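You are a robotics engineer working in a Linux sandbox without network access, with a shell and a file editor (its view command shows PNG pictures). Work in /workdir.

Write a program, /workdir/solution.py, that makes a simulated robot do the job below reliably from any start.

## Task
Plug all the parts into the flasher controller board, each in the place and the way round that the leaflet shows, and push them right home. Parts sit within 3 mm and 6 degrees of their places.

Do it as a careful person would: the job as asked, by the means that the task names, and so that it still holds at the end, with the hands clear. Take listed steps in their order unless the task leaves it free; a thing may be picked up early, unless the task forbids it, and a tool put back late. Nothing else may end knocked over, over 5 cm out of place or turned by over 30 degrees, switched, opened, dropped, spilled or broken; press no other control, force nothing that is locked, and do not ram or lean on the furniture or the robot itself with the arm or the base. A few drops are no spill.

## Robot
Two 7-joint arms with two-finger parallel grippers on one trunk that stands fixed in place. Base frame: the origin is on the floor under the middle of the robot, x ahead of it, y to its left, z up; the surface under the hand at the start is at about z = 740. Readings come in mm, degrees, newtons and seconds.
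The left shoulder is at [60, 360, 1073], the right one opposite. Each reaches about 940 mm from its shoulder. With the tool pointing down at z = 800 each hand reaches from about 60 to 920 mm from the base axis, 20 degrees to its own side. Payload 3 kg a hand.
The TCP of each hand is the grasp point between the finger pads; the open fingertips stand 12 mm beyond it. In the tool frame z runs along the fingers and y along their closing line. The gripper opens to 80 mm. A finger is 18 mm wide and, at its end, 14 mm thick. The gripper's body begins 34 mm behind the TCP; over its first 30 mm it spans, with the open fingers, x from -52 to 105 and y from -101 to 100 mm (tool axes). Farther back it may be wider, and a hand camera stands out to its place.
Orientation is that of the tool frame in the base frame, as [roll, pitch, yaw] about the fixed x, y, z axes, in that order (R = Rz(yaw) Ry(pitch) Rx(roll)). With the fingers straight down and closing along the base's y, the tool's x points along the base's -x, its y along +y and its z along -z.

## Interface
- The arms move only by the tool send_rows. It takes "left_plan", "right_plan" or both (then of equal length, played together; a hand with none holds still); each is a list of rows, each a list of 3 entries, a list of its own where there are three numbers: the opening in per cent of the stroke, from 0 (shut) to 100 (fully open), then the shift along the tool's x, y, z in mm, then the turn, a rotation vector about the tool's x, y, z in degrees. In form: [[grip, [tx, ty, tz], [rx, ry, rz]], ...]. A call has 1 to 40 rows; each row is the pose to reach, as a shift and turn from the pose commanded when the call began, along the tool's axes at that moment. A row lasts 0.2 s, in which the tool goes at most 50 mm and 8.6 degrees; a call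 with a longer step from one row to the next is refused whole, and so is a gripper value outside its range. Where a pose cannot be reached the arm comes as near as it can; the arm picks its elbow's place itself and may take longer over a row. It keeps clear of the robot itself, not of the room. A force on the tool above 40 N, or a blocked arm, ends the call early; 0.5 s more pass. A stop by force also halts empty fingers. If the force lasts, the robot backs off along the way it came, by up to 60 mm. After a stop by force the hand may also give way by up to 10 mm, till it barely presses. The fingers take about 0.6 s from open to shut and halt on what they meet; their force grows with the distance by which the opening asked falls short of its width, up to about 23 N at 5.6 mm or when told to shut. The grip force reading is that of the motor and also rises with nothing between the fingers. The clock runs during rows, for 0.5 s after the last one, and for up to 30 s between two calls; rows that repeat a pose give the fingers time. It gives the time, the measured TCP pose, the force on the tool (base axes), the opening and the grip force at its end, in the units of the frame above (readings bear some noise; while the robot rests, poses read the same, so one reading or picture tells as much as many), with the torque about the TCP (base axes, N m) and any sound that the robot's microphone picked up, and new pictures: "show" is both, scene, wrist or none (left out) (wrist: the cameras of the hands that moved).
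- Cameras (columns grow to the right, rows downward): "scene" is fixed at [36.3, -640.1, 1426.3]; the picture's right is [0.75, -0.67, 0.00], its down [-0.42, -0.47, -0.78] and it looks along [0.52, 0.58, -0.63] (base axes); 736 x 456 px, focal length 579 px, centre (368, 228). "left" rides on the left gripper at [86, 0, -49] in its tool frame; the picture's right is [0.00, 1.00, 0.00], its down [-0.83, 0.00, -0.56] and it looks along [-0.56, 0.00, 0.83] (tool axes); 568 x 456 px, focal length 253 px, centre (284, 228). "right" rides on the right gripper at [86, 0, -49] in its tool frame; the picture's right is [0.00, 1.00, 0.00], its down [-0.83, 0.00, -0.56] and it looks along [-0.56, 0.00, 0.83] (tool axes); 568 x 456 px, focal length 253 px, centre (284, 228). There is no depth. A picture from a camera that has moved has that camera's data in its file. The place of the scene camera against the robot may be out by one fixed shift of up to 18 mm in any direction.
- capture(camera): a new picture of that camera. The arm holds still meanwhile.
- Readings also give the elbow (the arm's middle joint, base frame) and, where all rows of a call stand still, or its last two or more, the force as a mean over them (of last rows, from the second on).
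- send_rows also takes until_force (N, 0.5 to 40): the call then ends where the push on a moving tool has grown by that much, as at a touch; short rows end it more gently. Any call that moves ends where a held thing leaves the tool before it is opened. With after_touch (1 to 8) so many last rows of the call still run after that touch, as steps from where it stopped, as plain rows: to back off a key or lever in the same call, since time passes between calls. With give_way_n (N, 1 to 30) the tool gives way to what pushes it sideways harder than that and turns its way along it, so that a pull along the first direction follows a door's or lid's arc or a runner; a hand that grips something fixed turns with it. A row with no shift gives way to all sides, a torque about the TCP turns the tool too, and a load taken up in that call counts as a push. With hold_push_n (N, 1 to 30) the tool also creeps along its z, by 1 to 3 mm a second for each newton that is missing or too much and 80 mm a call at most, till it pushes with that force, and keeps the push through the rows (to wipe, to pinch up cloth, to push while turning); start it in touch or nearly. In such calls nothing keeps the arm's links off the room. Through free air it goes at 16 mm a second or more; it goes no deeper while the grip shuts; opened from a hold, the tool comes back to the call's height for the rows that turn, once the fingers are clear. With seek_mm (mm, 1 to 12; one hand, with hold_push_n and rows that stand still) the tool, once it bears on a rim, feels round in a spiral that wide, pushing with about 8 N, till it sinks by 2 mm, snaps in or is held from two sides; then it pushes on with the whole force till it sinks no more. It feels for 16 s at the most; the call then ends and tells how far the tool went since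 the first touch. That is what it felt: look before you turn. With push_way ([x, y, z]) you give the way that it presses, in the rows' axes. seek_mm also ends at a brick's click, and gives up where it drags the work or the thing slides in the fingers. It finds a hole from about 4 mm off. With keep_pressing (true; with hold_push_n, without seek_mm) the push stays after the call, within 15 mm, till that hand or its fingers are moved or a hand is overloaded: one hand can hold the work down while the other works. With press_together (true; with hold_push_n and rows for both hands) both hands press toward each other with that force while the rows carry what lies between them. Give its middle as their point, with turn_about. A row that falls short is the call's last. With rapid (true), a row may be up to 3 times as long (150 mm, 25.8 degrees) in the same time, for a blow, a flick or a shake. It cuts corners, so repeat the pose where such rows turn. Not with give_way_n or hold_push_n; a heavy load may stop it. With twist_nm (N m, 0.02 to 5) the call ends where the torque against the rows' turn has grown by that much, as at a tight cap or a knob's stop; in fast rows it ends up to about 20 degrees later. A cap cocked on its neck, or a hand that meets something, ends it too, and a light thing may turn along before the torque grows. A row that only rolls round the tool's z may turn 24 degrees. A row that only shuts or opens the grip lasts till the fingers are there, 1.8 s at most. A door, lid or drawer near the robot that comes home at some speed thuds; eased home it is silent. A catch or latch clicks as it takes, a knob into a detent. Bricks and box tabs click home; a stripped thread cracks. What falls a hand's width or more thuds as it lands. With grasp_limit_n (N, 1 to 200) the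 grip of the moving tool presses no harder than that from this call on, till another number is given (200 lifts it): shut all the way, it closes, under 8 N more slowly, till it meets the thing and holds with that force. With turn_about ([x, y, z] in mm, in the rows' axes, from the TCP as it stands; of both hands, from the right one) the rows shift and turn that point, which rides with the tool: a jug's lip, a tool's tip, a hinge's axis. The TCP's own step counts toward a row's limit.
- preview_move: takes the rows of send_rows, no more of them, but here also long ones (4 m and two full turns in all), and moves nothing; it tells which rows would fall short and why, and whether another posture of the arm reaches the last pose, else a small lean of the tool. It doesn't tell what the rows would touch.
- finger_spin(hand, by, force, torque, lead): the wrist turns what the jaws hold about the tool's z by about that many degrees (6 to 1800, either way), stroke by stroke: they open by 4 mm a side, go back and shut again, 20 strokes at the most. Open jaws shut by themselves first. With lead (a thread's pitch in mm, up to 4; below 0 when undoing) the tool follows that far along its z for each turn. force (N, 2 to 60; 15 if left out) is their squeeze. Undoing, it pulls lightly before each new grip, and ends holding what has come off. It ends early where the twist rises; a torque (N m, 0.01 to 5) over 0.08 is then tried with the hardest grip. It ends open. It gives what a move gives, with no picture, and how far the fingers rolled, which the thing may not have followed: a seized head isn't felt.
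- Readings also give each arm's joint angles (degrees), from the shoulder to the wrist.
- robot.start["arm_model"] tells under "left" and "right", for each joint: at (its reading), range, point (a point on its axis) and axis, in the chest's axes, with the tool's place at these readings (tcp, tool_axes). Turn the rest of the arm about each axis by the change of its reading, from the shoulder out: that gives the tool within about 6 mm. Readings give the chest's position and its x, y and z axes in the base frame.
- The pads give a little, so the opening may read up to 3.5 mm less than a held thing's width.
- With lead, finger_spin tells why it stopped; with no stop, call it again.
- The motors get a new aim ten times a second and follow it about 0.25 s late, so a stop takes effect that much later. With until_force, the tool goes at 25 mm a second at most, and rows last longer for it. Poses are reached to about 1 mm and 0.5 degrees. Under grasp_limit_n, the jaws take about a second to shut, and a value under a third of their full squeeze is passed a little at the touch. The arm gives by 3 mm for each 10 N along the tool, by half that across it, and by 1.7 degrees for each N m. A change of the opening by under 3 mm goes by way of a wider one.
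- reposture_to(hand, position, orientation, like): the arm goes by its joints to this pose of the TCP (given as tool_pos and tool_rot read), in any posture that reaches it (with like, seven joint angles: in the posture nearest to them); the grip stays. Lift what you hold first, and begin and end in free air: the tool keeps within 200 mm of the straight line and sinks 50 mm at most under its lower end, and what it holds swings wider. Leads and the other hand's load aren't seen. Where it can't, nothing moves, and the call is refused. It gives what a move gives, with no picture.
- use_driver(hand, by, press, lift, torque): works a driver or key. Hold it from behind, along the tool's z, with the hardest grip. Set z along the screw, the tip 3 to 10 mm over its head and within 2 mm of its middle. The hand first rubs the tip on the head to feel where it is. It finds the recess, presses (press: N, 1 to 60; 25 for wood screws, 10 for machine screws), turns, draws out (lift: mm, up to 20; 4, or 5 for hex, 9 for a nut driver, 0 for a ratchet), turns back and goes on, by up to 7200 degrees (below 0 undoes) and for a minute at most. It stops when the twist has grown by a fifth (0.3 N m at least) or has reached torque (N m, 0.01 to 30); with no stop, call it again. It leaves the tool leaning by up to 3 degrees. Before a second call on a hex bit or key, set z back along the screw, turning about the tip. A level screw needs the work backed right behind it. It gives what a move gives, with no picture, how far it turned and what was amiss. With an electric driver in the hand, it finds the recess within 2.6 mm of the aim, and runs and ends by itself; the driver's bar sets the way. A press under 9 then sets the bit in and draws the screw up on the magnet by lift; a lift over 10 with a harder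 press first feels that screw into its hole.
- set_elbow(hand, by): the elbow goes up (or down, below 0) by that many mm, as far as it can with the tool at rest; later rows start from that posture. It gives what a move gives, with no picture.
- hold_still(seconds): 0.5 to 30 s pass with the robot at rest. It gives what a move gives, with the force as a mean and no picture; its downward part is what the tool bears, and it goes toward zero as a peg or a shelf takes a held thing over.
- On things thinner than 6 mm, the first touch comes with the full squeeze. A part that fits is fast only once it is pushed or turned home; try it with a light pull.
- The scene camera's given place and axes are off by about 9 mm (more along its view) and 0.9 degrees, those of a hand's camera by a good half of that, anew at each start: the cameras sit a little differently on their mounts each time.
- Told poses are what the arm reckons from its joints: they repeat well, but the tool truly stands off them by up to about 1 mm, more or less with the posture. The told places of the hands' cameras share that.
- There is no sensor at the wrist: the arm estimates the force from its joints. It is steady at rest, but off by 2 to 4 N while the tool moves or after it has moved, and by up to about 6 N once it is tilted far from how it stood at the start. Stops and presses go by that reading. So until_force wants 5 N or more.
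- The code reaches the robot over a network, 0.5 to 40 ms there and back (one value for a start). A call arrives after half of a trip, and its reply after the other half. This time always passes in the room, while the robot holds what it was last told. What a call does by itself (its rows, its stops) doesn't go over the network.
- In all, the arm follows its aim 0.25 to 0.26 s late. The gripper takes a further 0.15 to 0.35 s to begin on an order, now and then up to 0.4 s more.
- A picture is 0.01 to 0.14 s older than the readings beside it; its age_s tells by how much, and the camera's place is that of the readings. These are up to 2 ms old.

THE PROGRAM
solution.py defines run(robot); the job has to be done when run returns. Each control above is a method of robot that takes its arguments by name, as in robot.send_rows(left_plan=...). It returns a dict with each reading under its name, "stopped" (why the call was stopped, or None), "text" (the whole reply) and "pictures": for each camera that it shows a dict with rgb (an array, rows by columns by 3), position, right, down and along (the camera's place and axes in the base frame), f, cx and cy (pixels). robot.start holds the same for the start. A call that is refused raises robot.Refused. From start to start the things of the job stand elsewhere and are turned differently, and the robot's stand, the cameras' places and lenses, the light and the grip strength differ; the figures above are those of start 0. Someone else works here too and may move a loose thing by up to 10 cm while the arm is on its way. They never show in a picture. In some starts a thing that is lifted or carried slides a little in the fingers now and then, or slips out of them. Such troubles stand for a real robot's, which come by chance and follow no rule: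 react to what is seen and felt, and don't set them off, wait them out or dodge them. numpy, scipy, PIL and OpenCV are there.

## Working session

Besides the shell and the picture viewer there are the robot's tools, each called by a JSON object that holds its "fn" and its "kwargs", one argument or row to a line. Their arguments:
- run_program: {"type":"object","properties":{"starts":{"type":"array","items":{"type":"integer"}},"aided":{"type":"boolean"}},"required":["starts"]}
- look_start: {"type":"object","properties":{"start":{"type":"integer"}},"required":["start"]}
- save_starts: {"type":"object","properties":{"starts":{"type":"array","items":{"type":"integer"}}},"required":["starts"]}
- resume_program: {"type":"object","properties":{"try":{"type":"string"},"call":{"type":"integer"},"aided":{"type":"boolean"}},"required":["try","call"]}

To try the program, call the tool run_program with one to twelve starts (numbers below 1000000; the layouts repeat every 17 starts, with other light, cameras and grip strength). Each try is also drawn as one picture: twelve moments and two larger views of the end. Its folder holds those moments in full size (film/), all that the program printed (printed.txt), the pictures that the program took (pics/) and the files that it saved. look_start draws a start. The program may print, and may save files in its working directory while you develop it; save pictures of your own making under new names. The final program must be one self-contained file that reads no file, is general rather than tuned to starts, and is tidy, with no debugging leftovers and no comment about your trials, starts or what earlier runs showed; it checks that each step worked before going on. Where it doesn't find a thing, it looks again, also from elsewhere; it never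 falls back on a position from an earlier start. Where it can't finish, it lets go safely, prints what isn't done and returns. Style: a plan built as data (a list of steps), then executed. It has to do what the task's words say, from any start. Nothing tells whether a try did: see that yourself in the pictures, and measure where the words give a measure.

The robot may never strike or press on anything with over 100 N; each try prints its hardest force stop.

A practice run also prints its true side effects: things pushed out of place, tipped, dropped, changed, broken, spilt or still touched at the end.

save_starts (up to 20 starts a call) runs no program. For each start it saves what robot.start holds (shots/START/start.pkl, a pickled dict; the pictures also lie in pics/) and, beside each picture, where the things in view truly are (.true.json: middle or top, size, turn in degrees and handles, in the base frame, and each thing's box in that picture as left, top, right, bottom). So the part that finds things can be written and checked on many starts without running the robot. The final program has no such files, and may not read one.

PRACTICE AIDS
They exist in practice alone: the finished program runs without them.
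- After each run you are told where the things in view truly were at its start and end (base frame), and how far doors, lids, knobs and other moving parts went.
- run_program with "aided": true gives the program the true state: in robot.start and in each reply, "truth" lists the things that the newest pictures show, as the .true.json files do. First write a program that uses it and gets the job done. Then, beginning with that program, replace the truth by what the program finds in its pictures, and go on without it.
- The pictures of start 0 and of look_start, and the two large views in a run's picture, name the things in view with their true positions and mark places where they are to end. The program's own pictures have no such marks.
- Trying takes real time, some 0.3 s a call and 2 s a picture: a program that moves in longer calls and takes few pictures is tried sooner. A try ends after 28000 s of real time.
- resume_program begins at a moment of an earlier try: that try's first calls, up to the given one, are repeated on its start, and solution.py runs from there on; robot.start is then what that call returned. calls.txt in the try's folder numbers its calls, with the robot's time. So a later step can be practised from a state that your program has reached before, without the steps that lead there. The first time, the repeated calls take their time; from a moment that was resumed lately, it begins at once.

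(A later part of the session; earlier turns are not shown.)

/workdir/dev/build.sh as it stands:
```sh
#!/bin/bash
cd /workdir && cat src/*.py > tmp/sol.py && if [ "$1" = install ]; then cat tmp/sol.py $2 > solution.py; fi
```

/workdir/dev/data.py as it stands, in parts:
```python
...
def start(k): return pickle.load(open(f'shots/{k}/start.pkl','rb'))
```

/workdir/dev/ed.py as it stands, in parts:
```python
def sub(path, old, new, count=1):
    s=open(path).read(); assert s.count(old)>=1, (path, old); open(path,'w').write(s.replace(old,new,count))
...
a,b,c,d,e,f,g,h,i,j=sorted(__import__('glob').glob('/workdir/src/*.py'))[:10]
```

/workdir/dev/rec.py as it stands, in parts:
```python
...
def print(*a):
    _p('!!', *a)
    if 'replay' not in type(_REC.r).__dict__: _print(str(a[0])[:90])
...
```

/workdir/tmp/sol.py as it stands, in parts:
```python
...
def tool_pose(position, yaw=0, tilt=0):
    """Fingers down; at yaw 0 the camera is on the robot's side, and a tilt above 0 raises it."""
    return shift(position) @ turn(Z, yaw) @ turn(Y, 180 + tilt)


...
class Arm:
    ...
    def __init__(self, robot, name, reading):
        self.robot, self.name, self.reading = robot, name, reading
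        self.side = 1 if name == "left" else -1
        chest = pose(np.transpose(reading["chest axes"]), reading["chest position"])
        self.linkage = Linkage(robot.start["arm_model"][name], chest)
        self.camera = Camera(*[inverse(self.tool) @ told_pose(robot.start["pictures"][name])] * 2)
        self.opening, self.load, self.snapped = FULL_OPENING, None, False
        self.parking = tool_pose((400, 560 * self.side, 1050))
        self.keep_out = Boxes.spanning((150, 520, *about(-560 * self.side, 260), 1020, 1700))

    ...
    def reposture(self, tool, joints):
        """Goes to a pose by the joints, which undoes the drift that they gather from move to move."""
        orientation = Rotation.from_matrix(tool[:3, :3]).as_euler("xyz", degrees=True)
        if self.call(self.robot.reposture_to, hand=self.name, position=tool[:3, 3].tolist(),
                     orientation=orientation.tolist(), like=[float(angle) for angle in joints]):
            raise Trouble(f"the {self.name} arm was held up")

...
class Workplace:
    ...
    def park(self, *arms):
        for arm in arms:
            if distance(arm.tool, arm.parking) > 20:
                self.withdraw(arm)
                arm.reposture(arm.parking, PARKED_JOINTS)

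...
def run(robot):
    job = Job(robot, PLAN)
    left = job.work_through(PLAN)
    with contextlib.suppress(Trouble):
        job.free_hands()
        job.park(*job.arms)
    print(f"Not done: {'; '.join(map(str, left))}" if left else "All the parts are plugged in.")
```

```bash
cd /workdir; cat src/e_scene.py src/f_parts.py
```

```text
# ----------------------------------------------------------------------------------------------
# Finding the big things, and calibrating the cameras on the board
# ----------------------------------------------------------------------------------------------

BENCH_ABOUT = 740.0
MAP_STEP = 3.0
MAP_GRID = np.stack(np.meshgrid(np.arange(150, 1150, MAP_STEP), np.arange(-750, 750, MAP_STEP)), -1)


def seen_at(picture, points):
    """The pixels of points, and which of them the picture shows past its own hand."""
    pixels = picture.project(points)
    return pixels, picture.inside(pixels) & (sample(picture.clear, pixels / 4) > 0.99)


def map_of(pictures, materials, height):
    """From above: how surely each place at a height shows these materials (-1 to 1; 0 if unseen)."""
    points = np.dstack([MAP_GRID, np.full(MAP_GRID.shape[:2], height)])
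    total, count = np.zeros((2, *MAP_GRID.shape[:2]), np.float32)
    for picture in pictures:
        pixels, seen = seen_at(picture, points)
        total[seen] += 2 * picture.shares(pixels[seen])[:, [MATERIAL[name] for name in materials]].sum(1) - 1
        count += seen
    return total / np.maximum(count, 1)


def best_place(shown, model, materials, window, yaws):
    """How well (-1 to 1), and where at best, a window about a model's origin matches a map."""
    span = int(math.hypot(*window) / MAP_STEP)
    steps = np.arange(-span, span + 1) * MAP_STEP
    grid = np.stack(np.meshgrid(steps, steps, [1000.0]), -1).reshape(-1, 3)
    met = model.cast(grid, np.tile(-Z, (len(grid), 1)))[1]
    within = np.all(np.abs(grid[:, :2]) <= window, axis=1)
    marked = np.isin(model.materials[met], [MATERIAL[name] for name in materials])
    wanted, unwanted = within & marked, within & ~marked
    pattern = np.float32(wanted / wanted.sum() - unwanted / unwanted.sum()).reshape(len(steps), -1) / 2
    best = (-1.0, None)
    for yaw in yaws:
        kernel = cv2.warpAffine(pattern, cv2.getRotationMatrix2D((span, span), -float(yaw), 1), pattern.shape)
        _, score, _, (column, row) = cv2.minMaxLoc(cv2.filter2D(shown, -1, kernel, borderType=cv2.BORDER_CONSTANT))
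        if score > best[0]:
            best = (score, shift(*MAP_GRID[row, column], 0) @ turn(Z, yaw))
    return best


def find_board(picture, yaws=range(0, 360, 4)):
    """The board as one picture shows it, or None."""
    height, greens = BENCH_ABOUT + BOARD_HEIGHT, ("laminate", "green")
    score, flat = best_place(map_of([picture], greens, height + 4), BOARD, greens, (128, 76), yaws)
    if score < 0.25:
        return None
    start, around = shift(0, 0, height) @ flat, [Thing(BENCH, shift(0, 0, height - 60))]
    guess = Thing(BOARD, start, doubt_of(start, (10, 10, 15, 1, 1, 4)))
    board = fit(guess, [picture], around, (12, 9, 7, 5, 4, 3, 2, 1.5))
    return board if edge_support(board, [picture], around) > 0.25 else None


def tint_of(picture, board):
    """The camera's colour cast, from the bare bench before and behind the board."""
    points = [(x, side * y, -BOARD_HEIGHT) for x in range(-150, 150, 6) for y in range(100, 150, 6)
              for side in (-1, 1)]
    pixels, seen = seen_at(picture, apply(board.pose, points))
    colours = sample(cv2.blur(picture.raw, (5, 5)), pixels[seen]) + 1.0
    return np.median(colours / colours.mean(1, keepdims=True), axis=0).astype(np.float32)


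TOOL_DOUBT = np.array([0.4, 0.4, 0.4, 0.06, 0.06, 0.06])


def centre_on_pads(camera, pictures):
    """Shifts a camera's mount so that the open fingers lie where its pictures show them."""
    riding = [picture.taken_from(np.eye(4)) for picture in pictures if picture.camera is camera]
    for picture in riding:
        picture.hand = []
    guess = Thing(pads(riding[0].opening), np.eye(4), doubt_of(np.eye(4), (3, 3, 3, 0.01, 0.01, 0.01)))
    found = fit(guess, riding, [], (9, 6, 4, 2, 1.5))
    if edge_support(found, riding, []) > 0.25:
        camera.mount = shift(-found.pose[:3, 3]) @ camera.mount
        camera.pad_point = apply(inverse(camera.mount), np.zeros(3))


def calibrate(sightings):
    """Sets the cameras' mounts so that their sightings of the board agree, and gives the board's pose.

    A sighting is a picture, the board's pose in that camera's axes, and the doubt of that pose.
    """
    cameras = list({picture.camera: None for picture, *_ in sightings})
    mounts, first = [camera.mount for camera in cameras], sightings[0][0].pose @ sightings[0][1]
    scales = [np.linalg.inv(np.linalg.cholesky(4 * doubt + doubt_of(first, TOOL_DOUBT, picture.tool)))
              for picture, _, doubt in sightings]

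    def settle(steps):
        for camera, mount, step in zip(cameras, mounts, steps.reshape(-1, 6)[1:]):
            camera.mount = nudged(mount, step)
        return nudged(first, steps[:6])

    def misfit(steps):
        board = settle(steps)
        errors = [scale @ step_between(picture.pose @ local, board)
                  for (picture, local, _), scale in zip(sightings, scales)]
        errors += [step_between(camera.told, camera.mount) / (10, 10, 10, 2, 2, 2) for camera in cameras]
        errors += [apply(camera.mount, camera.pad_point) / 0.1 for camera in cameras if camera.pad_point is not None]
        return np.concatenate([*errors, board[2, :2] / 0.0005, [(board[2, 3] - BENCH_ABOUT - BOARD_HEIGHT) / 2]])

    return settle(least_squares(misfit, np.zeros(6 + 6 * len(cameras)), loss="soft_l1", f_scale=2).x)


ON_BENCH = np.array([8, 8, 0.01, 0.01, 0.01, 4])


def find_fittings(pictures, board, bench):
    """The parts holders, the leaflet and the tape, as far as the pictures show them."""
    level, found = bench.pose[2, 3], []
    facing = bearing(board.pose[:3, 0])

    for model, materials, height, window, yaws, count in (
            (HOLDER, ["pink"], HOLDER_HEIGHT, (60, 80), np.arange(0, 180, 4), 2),
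            (LEAFLET, ["white", "cream", "metal"], 0, (240, 30), facing + np.arange(-30, 31, 1.5), 1),
            (TAPE, ["tape", "yellow"], 0, (16, 200), facing + np.arange(-10, 11), 1)):
        shown = map_of(pictures, materials, level + height)
        for _ in range(count):
            score, flat = best_place(shown, model, materials, window, yaws)
            if score > 0.35:
                start = shift(0, 0, level) @ flat
                guess = Thing(model, start, doubt_of(start, ON_BENCH))
                found.append(fit(guess, pictures, [bench, board, *found], (7, 4, 2)))
                shown[np.linalg.norm(MAP_GRID - flat[:2, 3], axis=2) < 85] = -1
    return found


CELL = 8.0
CELLS = np.stack(np.meshgrid(np.arange(150, 1200, CELL), np.arange(-850, 850, CELL)), -1)


def bare_bench(picture):
    """Which of a picture's coarse pixels show the bench, in light or shade, or the tape on it."""
    names = ("bench", "shadow", "tape")
    bare = picture.coarse_shares[..., [MATERIAL[name] for name in names]].sum(-1) > 0.5
    return np.float32(cv2.morphologyEx(np.uint8(bare), cv2.MORPH_CLOSE, np.ones((3, 3))))


def map_clutter(pictures, bench, known):
    """Boxes round whatever else stands on the bench, and the cells where the bench is free.

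    A place is empty if some picture shows the bench, or a known thing, through it.
    """
    level, heights = bench.pose[2, 3], np.array([0, 10, 25, 45, 70, 100, 135, 175])
    points = np.stack([np.dstack([CELLS, np.full(CELLS.shape[:2], level + height)]) for height in heights])
    views, bare, empty = np.zeros((3, *points.shape[:3]))
    for picture in pictures:
        pixels = np.stack(np.meshgrid(*(np.arange(0.5, side, 2) for side in picture.size)), -1)
        covered = cast(known, picture.eye, picture.rays(pixels[::2, ::2].reshape(-1, 2)))[1] >= 0
        covered = cv2.dilate(np.float32(covered).reshape(pixels[::2, ::2].shape[:2]), np.ones((5, 5)))
        pixels, seen = seen_at(picture, points)
        seen &= picture.rays(pixels)[..., 2] < -0.35
        views += seen
        through = seen & (sample(bare_bench(picture), pixels / 2) > 0.9)
        bare += through
        empty += through | (seen & (sample(covered, pixels / 4) > 0.9))
    free, sure = (cv2.morphologyEx(np.uint8(count[0] > 0.5 * views[0]), cv2.MORPH_OPEN, np.ones((5, 5))) for count in (empty, bare))
    _, labels, stats, _ = cv2.connectedComponentsWithStats(free)
    outline = cv2.convexHull(cv2.findNonZero(sure * (labels == 1 + stats[1:, 4].argmax())))
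    on_bench = cv2.erode(cv2.fillConvexPoly(np.zeros_like(free), outline, 1), np.ones((3, 3))) > 0
    layers = np.cumprod((empty == 0) & (views > 0) & on_bench, axis=0).sum(0)
    tops = np.where(layers > 1, np.r_[heights, 220][layers], 0)
    tops = tops[:len(tops) // 2 * 2, :tops.shape[1] // 2 * 2].reshape(len(tops) // 2, 2, -1, 2).max(axis=(1, 3))
    spans = [(*about(x, 2 * CELL), *about(y, 2 * CELL), level, level + tops[row, column])
             for row, column in np.argwhere(tops) for x, y in [CELLS[2 * row, 2 * column] + CELL / 2]]
    return Boxes.spanning(*spans), (free > 0) & on_bench


# ----------------------------------------------------------------------------------------------
# Finding parts
# ----------------------------------------------------------------------------------------------

@dataclass(eq=False)
class Part(Thing):
    """merit: how well it explains its pictures. lead: by how much it beats itself turned round.

    blades_seen: whether the yaw of a buzzer, which doesn't show from above, has been found.
    """
    kind: Kind = None
    merit: float = 0.0
    lead: float = 0.0
    blades_seen: bool = False

    @property
    def upright(self):
        return self.pose[2, 2] > 0.9

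    @property
    def foot(self):
        return apply(self.pose, self.model.corners)[:, 2].min()

    def at(self, where, doubt=None):
        return replace(self, pose=where, doubt=self.doubt if doubt is None else doubt)

    def settled_on(self, level):
        return self.at(shift(0, 0, level - self.foot) @ self.pose)


def height_under(things, places):
    """The height of the topmost surface at each place."""
    depth = np.full(len(places), np.inf)
    eyes = np.c_[np.asarray(places)[:, :2], np.full(len(places), 2000.0)]
    for thing in things:
        back = inverse(thing.pose)
        depth = np.minimum(depth, thing.model.cast(apply(back, eyes), np.tile(-back[:3, 2], (len(eyes), 1)))[0])
    return 2000 - depth


def gains(picture, pixels, others):
    """For each pixel and material, how much better (-1 to 1) it explains the pixel than the other things do.

    Also gives how far each pixel's ray is free; that is 0 where the picture shows nothing.
    """
    depth, expected, _ = cast([*others, *picture.hand], picture.eye, picture.rays(pixels))
    likely = likelihoods(sample(picture.features, pixels))
    likely[:, MATERIAL["black"]] += 0.5 * likely[:, MATERIAL["grey"]]
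    usual = likely[np.arange(len(pixels)), expected]
    usual += np.where(expected == MATERIAL["bench"], 0.3 * likely[:, MATERIAL["shadow"]], 0)
    floor = likely[:, MATERIAL["unknown"], None]
    hidden = (expected == MATERIAL["unknown"]) | ~picture.inside(pixels)
    return (likely - usual[:, None]) / (likely + usual[:, None] + floor), np.where(hidden, 0, depth)


def window_about(picture, point, radius, cells):
    steps = np.linspace(-1, 1, cells) * radius * picture.scale(point) * picture.obliquity(point)
    return picture.project(point) + np.stack(np.meshgrid(steps, steps), -1)


def agreement(part, pictures, others):
    """How well (up to 1) the part explains its pixels, less for its colour spilling over its outline."""
    score, area, body = 0.0, 60.0, MATERIAL[part.kind.colour]
    for picture in pictures:
        pixels = window_about(picture, part.centre, part.model.radius + 5, 44).reshape(-1, 2)
        gain, free = gains(picture, pixels, others)
        depth, material, _ = cast([part], picture.eye, picture.rays(pixels))
        shown, covered = depth < free + 1, np.uint8(material >= 0).reshape(44, 44)
        rim = (cv2.dilate(covered, np.ones((9, 9))) > cv2.dilate(covered, np.ones((3, 3)))).ravel() & (free > 0)
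        score += np.maximum(gain[shown, material[shown]], gain[shown, body]).sum() - gain[rim, body].clip(0).sum()
        area += shown.sum()
    return score / area


def marks_shown(part, pictures, others):
    """The evidence, up to 1 a picture and mark, for or against screws, stripe or chip being where they should."""
    evidence, body = 0.0, MATERIAL[part.kind.colour]
    for picture in pictures:
        window = window_about(picture, part.centre, part.model.radius, 64)
        pixels, seen = window.reshape(-1, 2), picture.inside(window.reshape(-1, 2))
        depth, material, normal = cast([part], picture.eye, picture.rays(pixels))
        seen &= depth < cast([*others, *picture.hand], picture.eye, picture.rays(pixels))[0]
        seen &= cv2.erode(np.uint8(seen).reshape(64, 64), np.ones((3, 3))).ravel() > 0
        features = sample(picture.features, pixels)
        for number in set(material[seen]) - {body, MATERIAL["brass"]}:
            marked = seen & (material == number)
            plain = seen & (material == body) & (normal @ unit(normal[marked].mean(0)) > 0.7)
            if plain.sum() > 10:
                way = -1.2 * Z if number == MATERIAL["black"] else CLASS_MEANS[number] - CLASS_MEANS[body]
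                strength = (features[marked].mean(0) - np.median(features[plain], axis=0)) @ way / (way @ way)
                area = marked.sum() * np.sum((window[0, 1] - window[0, 0]) ** 2)
                evidence += min(area / 40, 1) * np.clip(strength / 0.12 - 1, -1, 1)
    return evidence


def resting_poses(kind, rest, picture, pixel, others):
    """The poses in which a part could rest like that with its middle on a pixel's ray, each with its doubt."""
    level, around = others[0].pose[2, 3], np.array([(0, 0, 0), (7, 0, 0), (-7, 0, 0), (0, 7, 0), (0, -7, 0)])
    rise, result = apply(rest, kind.model.centre)[2], []
    span = 360 // max(len(kind.turns), 2) if abs(rest[2, 2]) > 0.99 else 360
    for support, tolerance in ((0, 1), (PLATE_HEIGHT, 1), (HOLDER_HEIGHT, 1), (BOARD_HEIGHT, 1), (BOARD_HEIGHT + 11, 4)):
        for sunk in {0, rest[2, 3] * (rest[2, 2] > 0.99 and support in (HOLDER_HEIGHT, BOARD_HEIGHT + 11))}:
            place = picture.on_level(pixel, level + support - sunk + rise) - rise * Z
            if np.abs(height_under(others, place + around) - level - support).min() < tolerance:
                doubt = (4, 4, 4, 12, 12, 12) if support > 20 else (4, 4, 0.3, 4, 4, 12) if sunk else (4, 4, 0.1, 0.5, 0.5, 12)
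                result += [(shift(place) @ turn(Z, yaw) @ rest, doubt) for yaw in range(0, span, 15)]
    return result


def likely_poses(kind, picture, pixel, others):
    """For each way of resting, the two poses that best explain the picture about a pixel, as parts."""
    cells, slack, chosen = 26, 8, []
    middle = picture.on_level(pixel, others[0].pose[2, 3] + 15)
    wide = window_about(picture, middle, 1.1 * kind.model.radius * (cells + 2 * slack) / cells, cells + 2 * slack)
    gain, free = gains(picture, wide.reshape(-1, 2), others)
    gain = np.where(free > np.linalg.norm(middle - picture.eye) - 45, gain[:, MATERIAL[kind.colour]] + 0.2, 0)
    shifted = np.lib.stride_tricks.sliding_window_view(gain.reshape(wide.shape[:2]), (cells, cells))
    rays = picture.rays(wide[slack:-slack, slack:-slack].reshape(-1, 2))
    for rest in kind.rests:
        poses = resting_poses(kind, rest, picture, pixel, others)
        if not poses:
            continue
        backs = np.array([inverse(where) for where, _ in poses])
        eyes = np.repeat(backs[:, :3, :3] @ picture.eye + backs[:, :3, 3], len(rays), axis=0)
        met = kind.model.cast(eyes, (rays @ backs[:, :3, :3].transpose(0, 2, 1)).reshape(-1, 3))[1]
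        drawn = kind.model.materials[met].reshape(len(poses), -1) == MATERIAL[kind.colour]
        scores, first = drawn @ shifted.reshape(-1, cells * cells).T, len(chosen)
        for number in np.argsort(-scores.max(1)):
            where, sigmas = poses[number]
            if len(chosen) < first + 2 and all(np.linalg.norm(step_between(where, part.pose)[3:]) > 35
                                               or abs(where[2, 3] - part.pose[2, 3]) > 4 for part in chosen[first:]):
                row, column = divmod(scores[number].argmax(), 2 * slack + 1)
                centre = apply(where, kind.model.centre)
                moved = picture.on_level(pixel + wide[row, column] - wide[slack, slack], centre[2])
                where = shift(moved - centre) @ where
                chosen.append(Part(kind.model, where, doubt_of(where, sigmas, shift(moved)), kind))
    return chosen


def best_views(part, pictures, others, count=3):
    """The pictures that show a part unhidden and largest."""
    rated, corners = [], apply(part.pose, part.model.corners)
    points = part.centre + np.array([(0, 0, 4), (9, 0, 4), (-9, 0, 4), (0, 9, 4), (0, -9, 4)])
    for picture in pictures:
        pixels, seen = seen_at(picture, points)
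        if seen.sum() >= 3:
            seen &= cast(others, picture.eye, picture.rays(pixels))[0] > np.linalg.norm(part.centre - picture.eye) - 15
            area = cv2.contourArea(cv2.convexHull(np.float32(picture.project(corners))))
            rated.append((seen.mean() ** 2 * area / picture.obliquity(part.centre) ** 2, picture))
    return [picture for rating, picture in sorted(rated, key=lambda pair: -pair[0])[:count] if rating > 30]


def oddness(part):
    """What counts against a way of resting that is seldom found: on its head, or on a narrow side."""
    return 0.08 if part.pose[2, 2] < -0.7 else 0.04 if abs(part.pose[2, 0]) > 0.7 > part.pose[2, 2] else 0.0


def rated(part, pictures, others):
    """The part with its merit; turned half round if its marks and outline speak for that."""
    half_turn = turn(Z, 180)
    rivals = [part]
    if len(part.kind.turns) == 1:
        rivals.append(part.at(part.pose @ half_turn, adjoint(half_turn) @ part.doubt @ adjoint(half_turn).T))
    marks = np.array([marks_shown(rival, pictures, others) for rival in rivals])
    outline = np.array([edge_support(rival, pictures, others) for rival in rivals])
    support = marks + 4 * outline
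    support[0] += min(part.lead, 1)
    best = np.argmax(support)
    merit = 0.5 * agreement(rivals[best], pictures, others) + 0.75 * outline[best] - oddness(part) + part.kind.faint
    return replace(rivals[best], merit=merit + 0.12 * np.clip(marks[best] / len(pictures), -1, 1), lead=np.ptp(support))


def fitted(guess, pictures, others):
    """The part fitted to pictures and rated."""
    reach = np.clip(3 * max(picture.scale(guess.centre) for picture in pictures), 3, 7)
    return rated(fit(guess, pictures, others, (reach, 0.6 * reach, 2, 1.5)), pictures, others)


def patches(picture, colour, others):
    """Part-sized patches of a colour that the other things don't account for: worth, pixel and place."""
    pixels = np.stack(np.meshgrid(*(np.arange(0.5, side, 2) for side in picture.size)), -1)
    number, marked = MATERIAL[colour], np.zeros(pixels.shape[:2], np.uint8)
    possible = picture.coarse_shares[..., [number] + [MATERIAL["grey"]] * (colour == "black")].sum(-1) > 0.15
    gain, free = gains(picture, pixels[possible], others)
    marked[possible] = (gain[:, number] > 0.5) & (free > 0) & (free < 600)
    marked = cv2.morphologyEx(cv2.morphologyEx(marked, cv2.MORPH_OPEN, np.ones((2, 2)), anchor=(0, 0)),
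                              cv2.MORPH_CLOSE, np.ones((3, 3)))
    _, _, stats, middles = cv2.connectedComponentsWithStats(marked)
    result = []
    for (*_, width, height, area), middle in zip(stats[1:], 2 * middles[1:] + 2.5):
        place = picture.on_level(middle, others[0].pose[2, 3] + 15)
        to_mm = 2 / picture.scale(place)
        if 50 < area * to_mm ** 2 < 3500 and max(width, height) * to_mm < 110:
            result.append((area / picture.obliquity(place) ** 5, middle, place))
    return result


def leanings(part):
    """Guesses of how a part may lean on something instead of resting level."""
    level_axes = [unit(axis * (1, 1, 0)) for axis in part.pose[:3, :3].T if abs(axis[2]) < 0.6]
    for axis, angle in itertools.product(level_axes, (-25, 25)):
        where = shift(part.centre) @ turn(axis, angle) @ shift(-part.centre) @ part.pose
        yield part.at(where, doubt_of(where, (4, 4, 4, 12, 12, 12), shift(part.centre)))


def refined(guesses, pictures, others):
    """The likeliest of some guesses, fitted to the pictures but with their first doubt; the best first."""
    viewed = [(guess, best_views(guess, pictures, others)) for guess in guesses]
    ranked = sorted(((agreement(guess, views, others) - 2 * oddness(guess), guess, views)
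                     for guess, views in viewed if views), key=lambda row: -row[0])
    rivals = [(fitted(guess, views, others), guess) for rating, guess, views in ranked[:5]
              if rating > max(ranked[0][0] - 0.35, 0.05)]
    return sorted((replace(part, doubt=axes @ guess.doubt @ axes.T, lead=0.0) for part, guess in rivals
                   for axes in [adjoint(inverse(part.pose) @ guess.pose)] if part.merit > 0.3), key=lambda part: -part.merit)


def best_part(guesses, pictures, others):
    """The guess that fits the pictures best, or None. Beside other things it may also lean."""
    rivals = refined(guesses, pictures, others)
    if not rivals:
        return None
    best = rivals[0]
    if best.merit < 0.8 and min(best.boxes.gap(thing.boxes) for thing in others[1:]) < 4:
        leaning = [part for rival in rivals[:3] for part in refined(leanings(rival), pictures, others)]
        best = max([best] + [replace(part, merit=part.merit - 0.04) for part in leaning], key=lambda part: part.merit)
    return fitted(best, best_views(best, pictures, others, 4) or pictures[:1], others)


def find_parts(kinds, pictures, others, wanted):
    """Parts of these kinds, best first, at places that wanted(place) accepts; others[0] is the bench."""
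    found = []
    for colour in dict.fromkeys(kind.colour for kind in kinds):
        known, tried = others + [part for part in found if part.merit > 0.55], []
        leads = [(picture, *patch) for picture in pictures for patch in patches(picture, colour, known)]
        for picture, _, pixel, place in sorted(leads, key=lambda lead: -lead[1]):
            sure = [part for part in found if part.merit > (0.7 if math.dist(place, part.centre) < 25 else 0.55)]
            explained = any(np.linalg.norm(np.cross(part.centre - picture.eye, picture.rays(pixel)))
                            < 0.8 * part.model.radius for part in sure if part.kind.colour == colour)
            tries = 5 if any(np.linalg.norm(place - part.centre) < 20 for part in found) else 2
            if explained or not wanted(place) or sum(np.linalg.norm(place - old) < 15 for old in tried) >= tries:
                continue
            tried.append(place)
            best = best_part([guess for kind in KINDS if kind.colour == colour
                              for guess in likely_poses(kind, picture, pixel, others + sure)], pictures, others + sure)
            if best and best.merit > 0.35:
                same = [part for part in found if np.linalg.norm(part.centre - best.centre) < 15]
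                if all(part.merit < best.merit for part in same):
                    found = [part for part in found if part not in same] + [best]
    return sorted((part for part in found if part.kind in kinds), key=lambda part: -part.merit)


BLADE_YAWS = np.arange(0, 180, 2.0)


def blade_evidence(buzzer, picture, others):
    """For each of the yaws, how well its blades account for the upright edges seen under a standing buzzer."""
    foot = buzzer.pose[:3, 3] - 4 * Z
    steps = np.arange(-10, 10.1, 0.2) * picture.scale(foot)
    pixels = picture.project(foot) + np.stack(np.meshgrid(steps, steps[10:-10:2]), -1)
    rays, blur = picture.rays(pixels.reshape(-1, 2)), 0.8 / (steps[1] - steps[0])
    free = cast([*others, *picture.hand], picture.eye, rays)[0] > np.linalg.norm(foot - picture.eye) - 9
    free &= ~np.isin(cast([buzzer], picture.eye, rays)[1], [MATERIAL["white"], MATERIAL["black"]])
    free = cv2.erode(np.uint8(free).reshape(pixels.shape[:2]), np.ones((5, 7))) > 0
    image = cv2.GaussianBlur(np.log(sample(picture.colours, pixels) + 8), (0, 0), blur / 2)
    slopes = np.array([np.gradient(np.roll(image, by, axis=1), axis=1)[free] for by in range(-2, 3)])
    evidence = np.zeros(len(BLADE_YAWS))
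    for number, yaw in enumerate(BLADE_YAWS if free.sum() > 300 else []):
        back = inverse(shift(buzzer.pose[:3, 3]) @ turn(Z, yaw))
        _, met, normal = buzzer.model.cast(apply(back, picture.eye), rays @ back[:3, :3].T)
        faces = [np.float32((met == solid) & (np.abs(normal[:, 0]) > least)).reshape(free.shape)
                 for solid in (2, 3) for least in (-1, 0.7)]
        faces = np.array([np.gradient(cv2.GaussianBlur(face, (0, 0), blur, sigmaY=blur / 2), axis=1)[free] for face in faces])
        shares = faces @ slopes
        explained = np.sum(shares * np.linalg.solve(faces @ faces.T + np.diag([0.01, 0.05] * 2), shares), axis=(1, 2))
        evidence[number] = -np.log(1 - explained.max() / np.sum(slopes[2] ** 2) * 0.9)
    return evidence
```

```bash
cd /workdir/dev; python3 - <<'EOF'
from ed import *
sub(g, '''        self.parking = tool_pose((400, 560 * self.side, 1050))
''', '''        self.at_start, self.parking = (self.tool, self.joints), tool_pose((400, 560 * self.side, 1050))
''')
sub(j, '''        job.park(*job.arms)
    print(''', '''        job.park(*job.arms)
        for arm in job.arms:
            arm.reposture(*arm.at_start)
    print(''')
EOF
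cd ..; dev/build.sh; python3 - <<'EOF'
import ast,re,collections
s=open('/workdir/tmp/sol.py').read()
t=ast.parse(s)
names=collections.Counter(re.findall(r'[A-Za-z_][A-Za-z_0-9]*',s))
for n in ast.walk(t):
    if isinstance(n,(ast.FunctionDef,ast.ClassDef)) and names[n.name]<2 and not n.name.startswith('__'): print('unused def',n.name)
    if isinstance(n,ast.Name) and isinstance(n.ctx,ast.Store) and names[n.id]<2: print('unused name',n.id)
    if isinstance(n,ast.Attribute) and isinstance(n.ctx,ast.Store) and names[n.attr]<2: print('unused attr',n.attr)
    if isinstance(n,ast.alias) and names[(n.asname or n.name).split('.')[0]]<2: print('unused import',n.name)
# unused locals/args
for f in ast.walk(t):
    if isinstance(f,ast.FunctionDef):
        loads={n.id for n in ast.walk(f) if isinstance(n,ast.Name) and isinstance(n.ctx,ast.Load)}
        stores={n.id for n in ast.walk(f) if isinstance(n,ast.Name) and isinstance(n.ctx,ast.Store)}|{a.arg for a in f.args.args}
        u=stores-loads-{'_','self','cls'}
        if u: print(f.name,'unused',u)
L=s.split('\n')
print(collections.Counter((len(l)+4)//5*5 for l in L if len(l)>110))
for i,l in enumerate(L):
    if len(l)>120: print(i+1,len(l))
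print([m.start() for m in re.finditer(r'\n\n\n\n',s)], [i for i,l in enumerate(L) if l!=l.rstrip()])
EOF
grep -l Traceback runs/*/printed.txt runs/*/log.txt 2>/dev/null | head; cat dev/ed.py; cat dev/rec.py; cat dev/drop.py
```

```text
unused def run
Counter({120: 40, 115: 39, 125: 19, 130: 8, 135: 1})
400 125
861 132
973 121
977 127
1086 125
1144 126
1165 121
1187 123
1219 121
1321 123
1340 130
1377 124
1426 123
1600 123
1653 123
1710 129
1767 121
2045 127
2047 121
2049 128
2101 129
2167 125
2186 124
2217 125
2220 122
2249 127
2259 121
2264 125
[5423] []
runs/008_start0/printed.txt
runs/008_start1/printed.txt
runs/008_start2/printed.txt
runs/009_start2/printed.txt
runs/010_start10/printed.txt
runs/010_start3/printed.txt
runs/010_start4/printed.txt
runs/010_start6/printed.txt
runs/017_start1/printed.txt
runs/017_start10/printed.txt
def sub(path, old, new, count=1):
    s=open(path).read(); assert s.count(old)>=1, (path, old); open(path,'w').write(s.replace(old,new,count))
def between(path, a, b, new):
    s=open(path).read(); i=s.index(a); j=s.index(b,i) if b else len(s); open(path,'w').write(s[:i]+new+s[j:])
a,b,c,d,e,f,g,h,i,j=sorted(__import__('glob').glob('/workdir/src/*.py'))[:10]


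# ---- DEV ONLY: recording ----
import pickle, traceback, time as _time
class _Rec:
    def __init__(s, r):
        s.r, s.start, s.Refused, s.log, s.n = r, r.start, r.Refused, [], 0
        s.log.append(('start', {}, s.strip(r.start)))
    def strip(s, reply):
        out = dict(reply)
        out['pictures'] = {c: {k: v for k, v in p.items() if k != 'rgb'} for c, p in (reply.get('pictures') or {}).items()}
        return out
    def __getattr__(s, name):
        def call(**kw):
            s.n += 1
            try: reply = getattr(s.r, name)(**kw)
            except s.Refused as e:
                s.log.append((name, kw, str(e))); raise
            s.log.append((name, kw, s.strip(reply)))
            return reply
        return call
_REC = None
_EVENTS = []
def _ev(tag, **data):
    _EVENTS.append((_REC.n if _REC else 0, tag, data))
def _wrap(cls, name, after=None):
    f = getattr(cls, name)
    def g(self, *a, **k):
        n0 = _REC.n
        r = f(self, *a, **k)
        if after: after(self, r, n0, *a, **k)
        return r
    setattr(cls, name, g)
_LINES = []
_print = print
def _p(*a):
    _LINES.append(' '.join(map(str, (f'[{_REC.n}]', *a))))
    if 'replay' in type(_REC.r).__dict__: _print(_LINES[-1], flush=True)
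def print(*a):
    _p('!!', *a)
    if 'replay' not in type(_REC.r).__dict__: _print(str(a[0])[:90])
def _desc(m):
    put = m.goal @ inverse(m.grasp.held)
    return f"{m.arm.name[0]}{'>' if m.plugs_in else '~'}({tool_yaw(m.grasp.pick):.0f},{tool_tilt(m.grasp.pick):.0f}|{tool_yaw(put):.0f},{tool_tilt(put):.0f} w{m.grasp.width:.0f}+{m.grasp.opening-m.grasp.span:.0f})"
_wrap(Job, 'choose', lambda s, r, n, step: _p(step.socket, 'NONE', r[0].centre.round()) if r[1] is None else (_ev('choose', socket=step.socket, pose=r[0].pose, goal=r[1].goal), _p(step.socket, r[0].centre.round(), f'up {r[0].pose[2,2]:.1f}', _desc(r[1]))))
_wrap(Job, 'take_stock', lambda s, r, n, *a: _p('stock', len(s.scene.loose), ' '.join(f'{p.merit:.2f}' for p in s.scene.loose), [k.name for k in s.missing()]))
_wrap(Job, 'look_for_missing', lambda s, r, n, pics, aim=None: _p('  looked', len(pics), aim is not None and aim[:2].round(), 'doubts', len(r), 'missing', [k.name for k in s.missing()], 'last', s.scene.loose and (s.scene.loose[-1].kind.name, s.scene.loose[-1].centre.round(), round(s.scene.loose[-1].merit, 2))))
_wrap(Job, 'look_at', lambda s, r, n, arm, part: _p(f'  look {(r.centre-part.centre).round(1)} merit {r.merit:.2f} lead {r.lead:.1f} calls {_REC.n-n}'))
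_wrap(Job, 'find_blades', lambda s, r, n, b: (_ev('blades', pose=r.pose), _p(f'  blades {bearing(r.pose[:3,0]):.0f} {r.blades_seen} calls {_REC.n-n}', [(t['yaw']) for t in s.arms[0].reading.get('truth') or [] if t['name'] == 'buzzer'])))
_wrap(Job, 'seat_of', lambda s, r, n, arm, kind, goal: _p(f'  seat {r[1]} {step_between(goal, r[0].pose).round(1)} merit {r[0].merit:.2f} calls {_REC.n-n}'))
_wrap(Job, 'push_in', lambda s, r, n, arm, goal: _p(f'  push {r} off {(arm.tool - arm.load.tool_for(goal))[:3,3].round(1)} {"".join(str(e[2].get("heard") or "") for e in _REC.log[n+1:])}', 'seek' * ('seek_mm' in _REC.log[-1][1])))
_oc = Job.carry_to
def _carry(s, arm, goal):
    before = arm.load.part.pose; c = arm.load.part.model.centre
    try: return _oc(s, arm, goal)
    finally:
        if _REC.log[-1][0] == 'capture':
            now = arm.load.part.pose; _ev('carried', held=now, before=before, kind=arm.load.part.kind.name)
            t = [apply(inverse(arm.tool), t['centre']) for t in _REC.log[-1][2].get('truth') or []]; t = [(x - apply(now, c)).round(1) for x in t if np.linalg.norm(x - apply(now, c)) < 20]
            _p(f'  held {(apply(now, c) - apply(before, c)).round(1)} {rotation_vector(now @ inverse(before)).round(1)} true', *t)
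Job.carry_to = _carry
_wrap(Job, 'put_back', lambda s, r, n, arm: _p('  put back at', arm.tool[:3,3].round()))
_run = run
def run(robot):
    global _REC
    np.set_printoptions(suppress=True, precision=2, linewidth=170)
    _REC = _Rec(robot)
    try: _run(_REC)
    except Exception: _print(traceback.format_exc()[-250:]); _p('!! CRASH', traceback.format_exc())
    finally:
        if 'replay' not in type(robot).__dict__: pickle.dump((_REC.log, _EVENTS), open('rec.pkl', 'wb')); open('log.txt', 'w').write('\n'.join(_LINES) + '\n')
_wrap(Job, 'press_on', lambda s, r, n, part, force, onward=None: _p('  touched', r.name, r.tool[:3,3].round(1), round(tool_yaw(r.tool)), round(tool_tilt(r.tool)), onward))

# ---- DEV ONLY: lets parts go on the way, to try the recovery ----
_DROP = dict(armed=False, done=set(), rng=None)
_oc2 = Job.carry_to
def _carry2(s, arm, goal):
    if _DROP['rng'] is None: _DROP['rng'] = np.random.default_rng(int(abs(s.scene.board.pose[:2, 3].sum()) * 1000))
    key = len(s.scene.placed); kind = arm.load.part.kind
    if key not in _DROP['done']:
        _DROP['done'].add(key); _DROP['armed'] = _DROP['rng'].random() < (0.9 if kind is CARD else 0.5)
    try: return _oc2(s, arm, goal)
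    finally: _DROP['armed'] = False
Job.carry_to = _carry2
_om = Arm.move
def _move2(arm, path):
    if not (_DROP['armed'] and arm.load and len(path) > 2): return _om(arm, path)
    _DROP['armed'] = False; k = int(_DROP['rng'].integers(1, len(path)))
    _om(arm, path[:k]); arm.grip(arm.width + 8); arm.grip(0); _p('  DROP', arm.load.part.kind.name, arm.tool[:3, 3].round())
    raise Trouble('dropped for practice')
Arm.move = _move2
```

```bash
cd /workdir; awk 'length>120 {print FILENAME":"FNR": "$0}' src/*.py; tail -n 5 runs/017_start1/printed.txt runs/017_start10/printed.txt
```

```text
src/c_kit.py:88:     return [Hold(shift(box.centre) @ turn(Z, yaw), size[[1, 0, 2]] if yaw == 90 and len(yaws) < 3 else size) for yaw in yaws]
src/e_scene.py:162:     free, sure = (cv2.morphologyEx(np.uint8(count[0] > 0.5 * views[0]), cv2.MORPH_OPEN, np.ones((5, 5))) for count in (empty, bare))
src/f_parts.py:103:     for support, tolerance in ((0, 1), (PLATE_HEIGHT, 1), (HOLDER_HEIGHT, 1), (BOARD_HEIGHT, 1), (BOARD_HEIGHT + 11, 4)):
src/f_parts.py:107:                 doubt = (4, 4, 4, 12, 12, 12) if support > 20 else (4, 4, 0.3, 4, 4, 12) if sunk else (4, 4, 0.1, 0.5, 0.5, 12)
src/f_parts.py:216:                    for axes in [adjoint(inverse(part.pose) @ guess.pose)] if part.merit > 0.3), key=lambda part: -part.merit)
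src/f_parts.py:274:         faces = np.array([np.gradient(cv2.GaussianBlur(face, (0, 0), blur, sigmaY=blur / 2), axis=1)[free] for face in faces])
src/g_arm.py:17:              + Boxes.spanning((-26, 0, -15, 15, -26, 0), (-90, -26, -9, 9, -22, 2)).at(shift(99, 0, -49) @ turn(Y, -34)))
src/g_arm.py:39:     return [pose(rotation_by(Z * swing * share) @ start[:3, :3] @ rotation_by(rest * share), start[:3, 3] + travel * share)
src/g_arm.py:71:             miss = np.c_[(target[:3, 3] - points[:, -1]) / 1000, np.cross(rotation, target[:3, :3], axis=-2).sum(-1) / 2]
src/g_arm.py:173:         guesses = [(heading + way, lean, -way, 120, 0, 60, roll + turns) for turns in (0, -360, 360) for way, lean in LEANS
src/g_arm.py:192:         return self.call(self.robot.send_rows, **{f"{self.name}_plan": [[grip, step[:3], step[3:]] for step in steps]}, **options)
src/g_arm.py:229:         self.send(glide(self.tool, shift(by) @ self.tool, step=4), hold_push_n=force, push_way=(-self.tool[2, :3]).tolist())
src/h_plan.py:40:         return [thing for thing in (self.bench, self.board, *self.fittings, *placed, *self.loose) if thing not in left_out]
src/h_plan.py:214:             good &= (np.abs(joints - last).max(1) < 26 - 3 * self.caution) & (linkage.spare(joints) > 2 + 4 * self.caution)
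src/h_plan.py:267:         return comfort(put, fingers, around, self.level) if -48 < tool_tilt(put) < 66 and abs(put[2, 1]) < 0.1 else -np.inf
src/h_plan.py:324:             like_it = sum(1 + (move.goal is other.goal) for other in tried if np.allclose(move.goal[:3, :3], other.goal[:3, :3]))
src/h_plan.py:381:         """Slides that take the part past nothing to where it is easy to pinch, or else has more room; the best first."""
src/i_look.py:265:             evidence += blade_evidence(fit(loosened(buzzer, (1.5, 1.5, 0.5, 0.5, 0.5, 0)), [picture], others), picture, others)
src/i_look.py:267:             margin = evidence.max() - evidence[np.abs(wrap(2 * (BLADE_YAWS - BLADE_YAWS[evidence.argmax()]))) > 18].max()
src/i_look.py:269:         return self.note(replace(buzzer, pose=where, blades_seen=margin > (0.12 if len(taken) > 1 else 0.3)), instead_of=buzzer)
src/j_job.py:52:         parts = sorted((part for part in self.scene.loose if part.kind is step.kind), key=lambda part: distance(part.pose, home))
src/j_job.py:118:         part = self.note(replace(arm.held, pose=shift(*aside[:2], 0) @ goal, blades_seen=False).settled_on(self.scene.level))
src/j_job.py:137:         """Tries the load in its socket: as the board was found, then as the last picture shows it, then turned a little."""
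src/j_job.py:168:         tools = [(min(comfort(shift(share * onward) @ tool, fingers, obstacles, self.scene.level) for share in (0.3, 0.6, 1))
src/j_job.py:171:                  for tool in [tool_pose(top + ahead * unit(onward), yaw, tilt) @ shift(9 * np.sign(tilt), 0, -FINGERTIP)]]
src/j_job.py:200:         if not (at_home and arm.snapped) and part.merit > SURE and math.hypot(*miss[:2]) < 2 and np.linalg.norm(miss[3:]) < 20:
src/j_job.py:210:         """Lowers a load with the hand as it was at the pick: where it came from or, if that was the board, on a spot."""
src/j_job.py:215:                      for number, spot in enumerate(scene.spots(pick[:3, 3], scene.obstacles())) for yaw in range(0, 360, 45)]
==> runs/017_start1/printed.txt <==
                 ~~~~~~~~~~~~~~~~~~~~~^^^^^^^^^^^^^^^^^^^^^^^^^^^^^^^^^^^^^^^
  File "solution.py", line 2359, in g
    if after: after(self, r, n0, *a, **k)
              ~~~~~^^^^^^^^^^^^^^^^^^^^^^
TypeError: <lambda>() takes 4 positional arguments but 5 were given

==> runs/017_start10/printed.txt <==
                 ~~~~~~~~~~~~~~~~~~~~~^^^^^^^^^^^^^^^^^^^^^^^^^^^^^^^^^^^^^^^
  File "solution.py", line 2359, in g
    if after: after(self, r, n0, *a, **k)
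              ~~~~~^^^^^^^^^^^^^^^^^^^^^^
TypeError: <lambda>() takes 4 positional arguments but 5 were given
```

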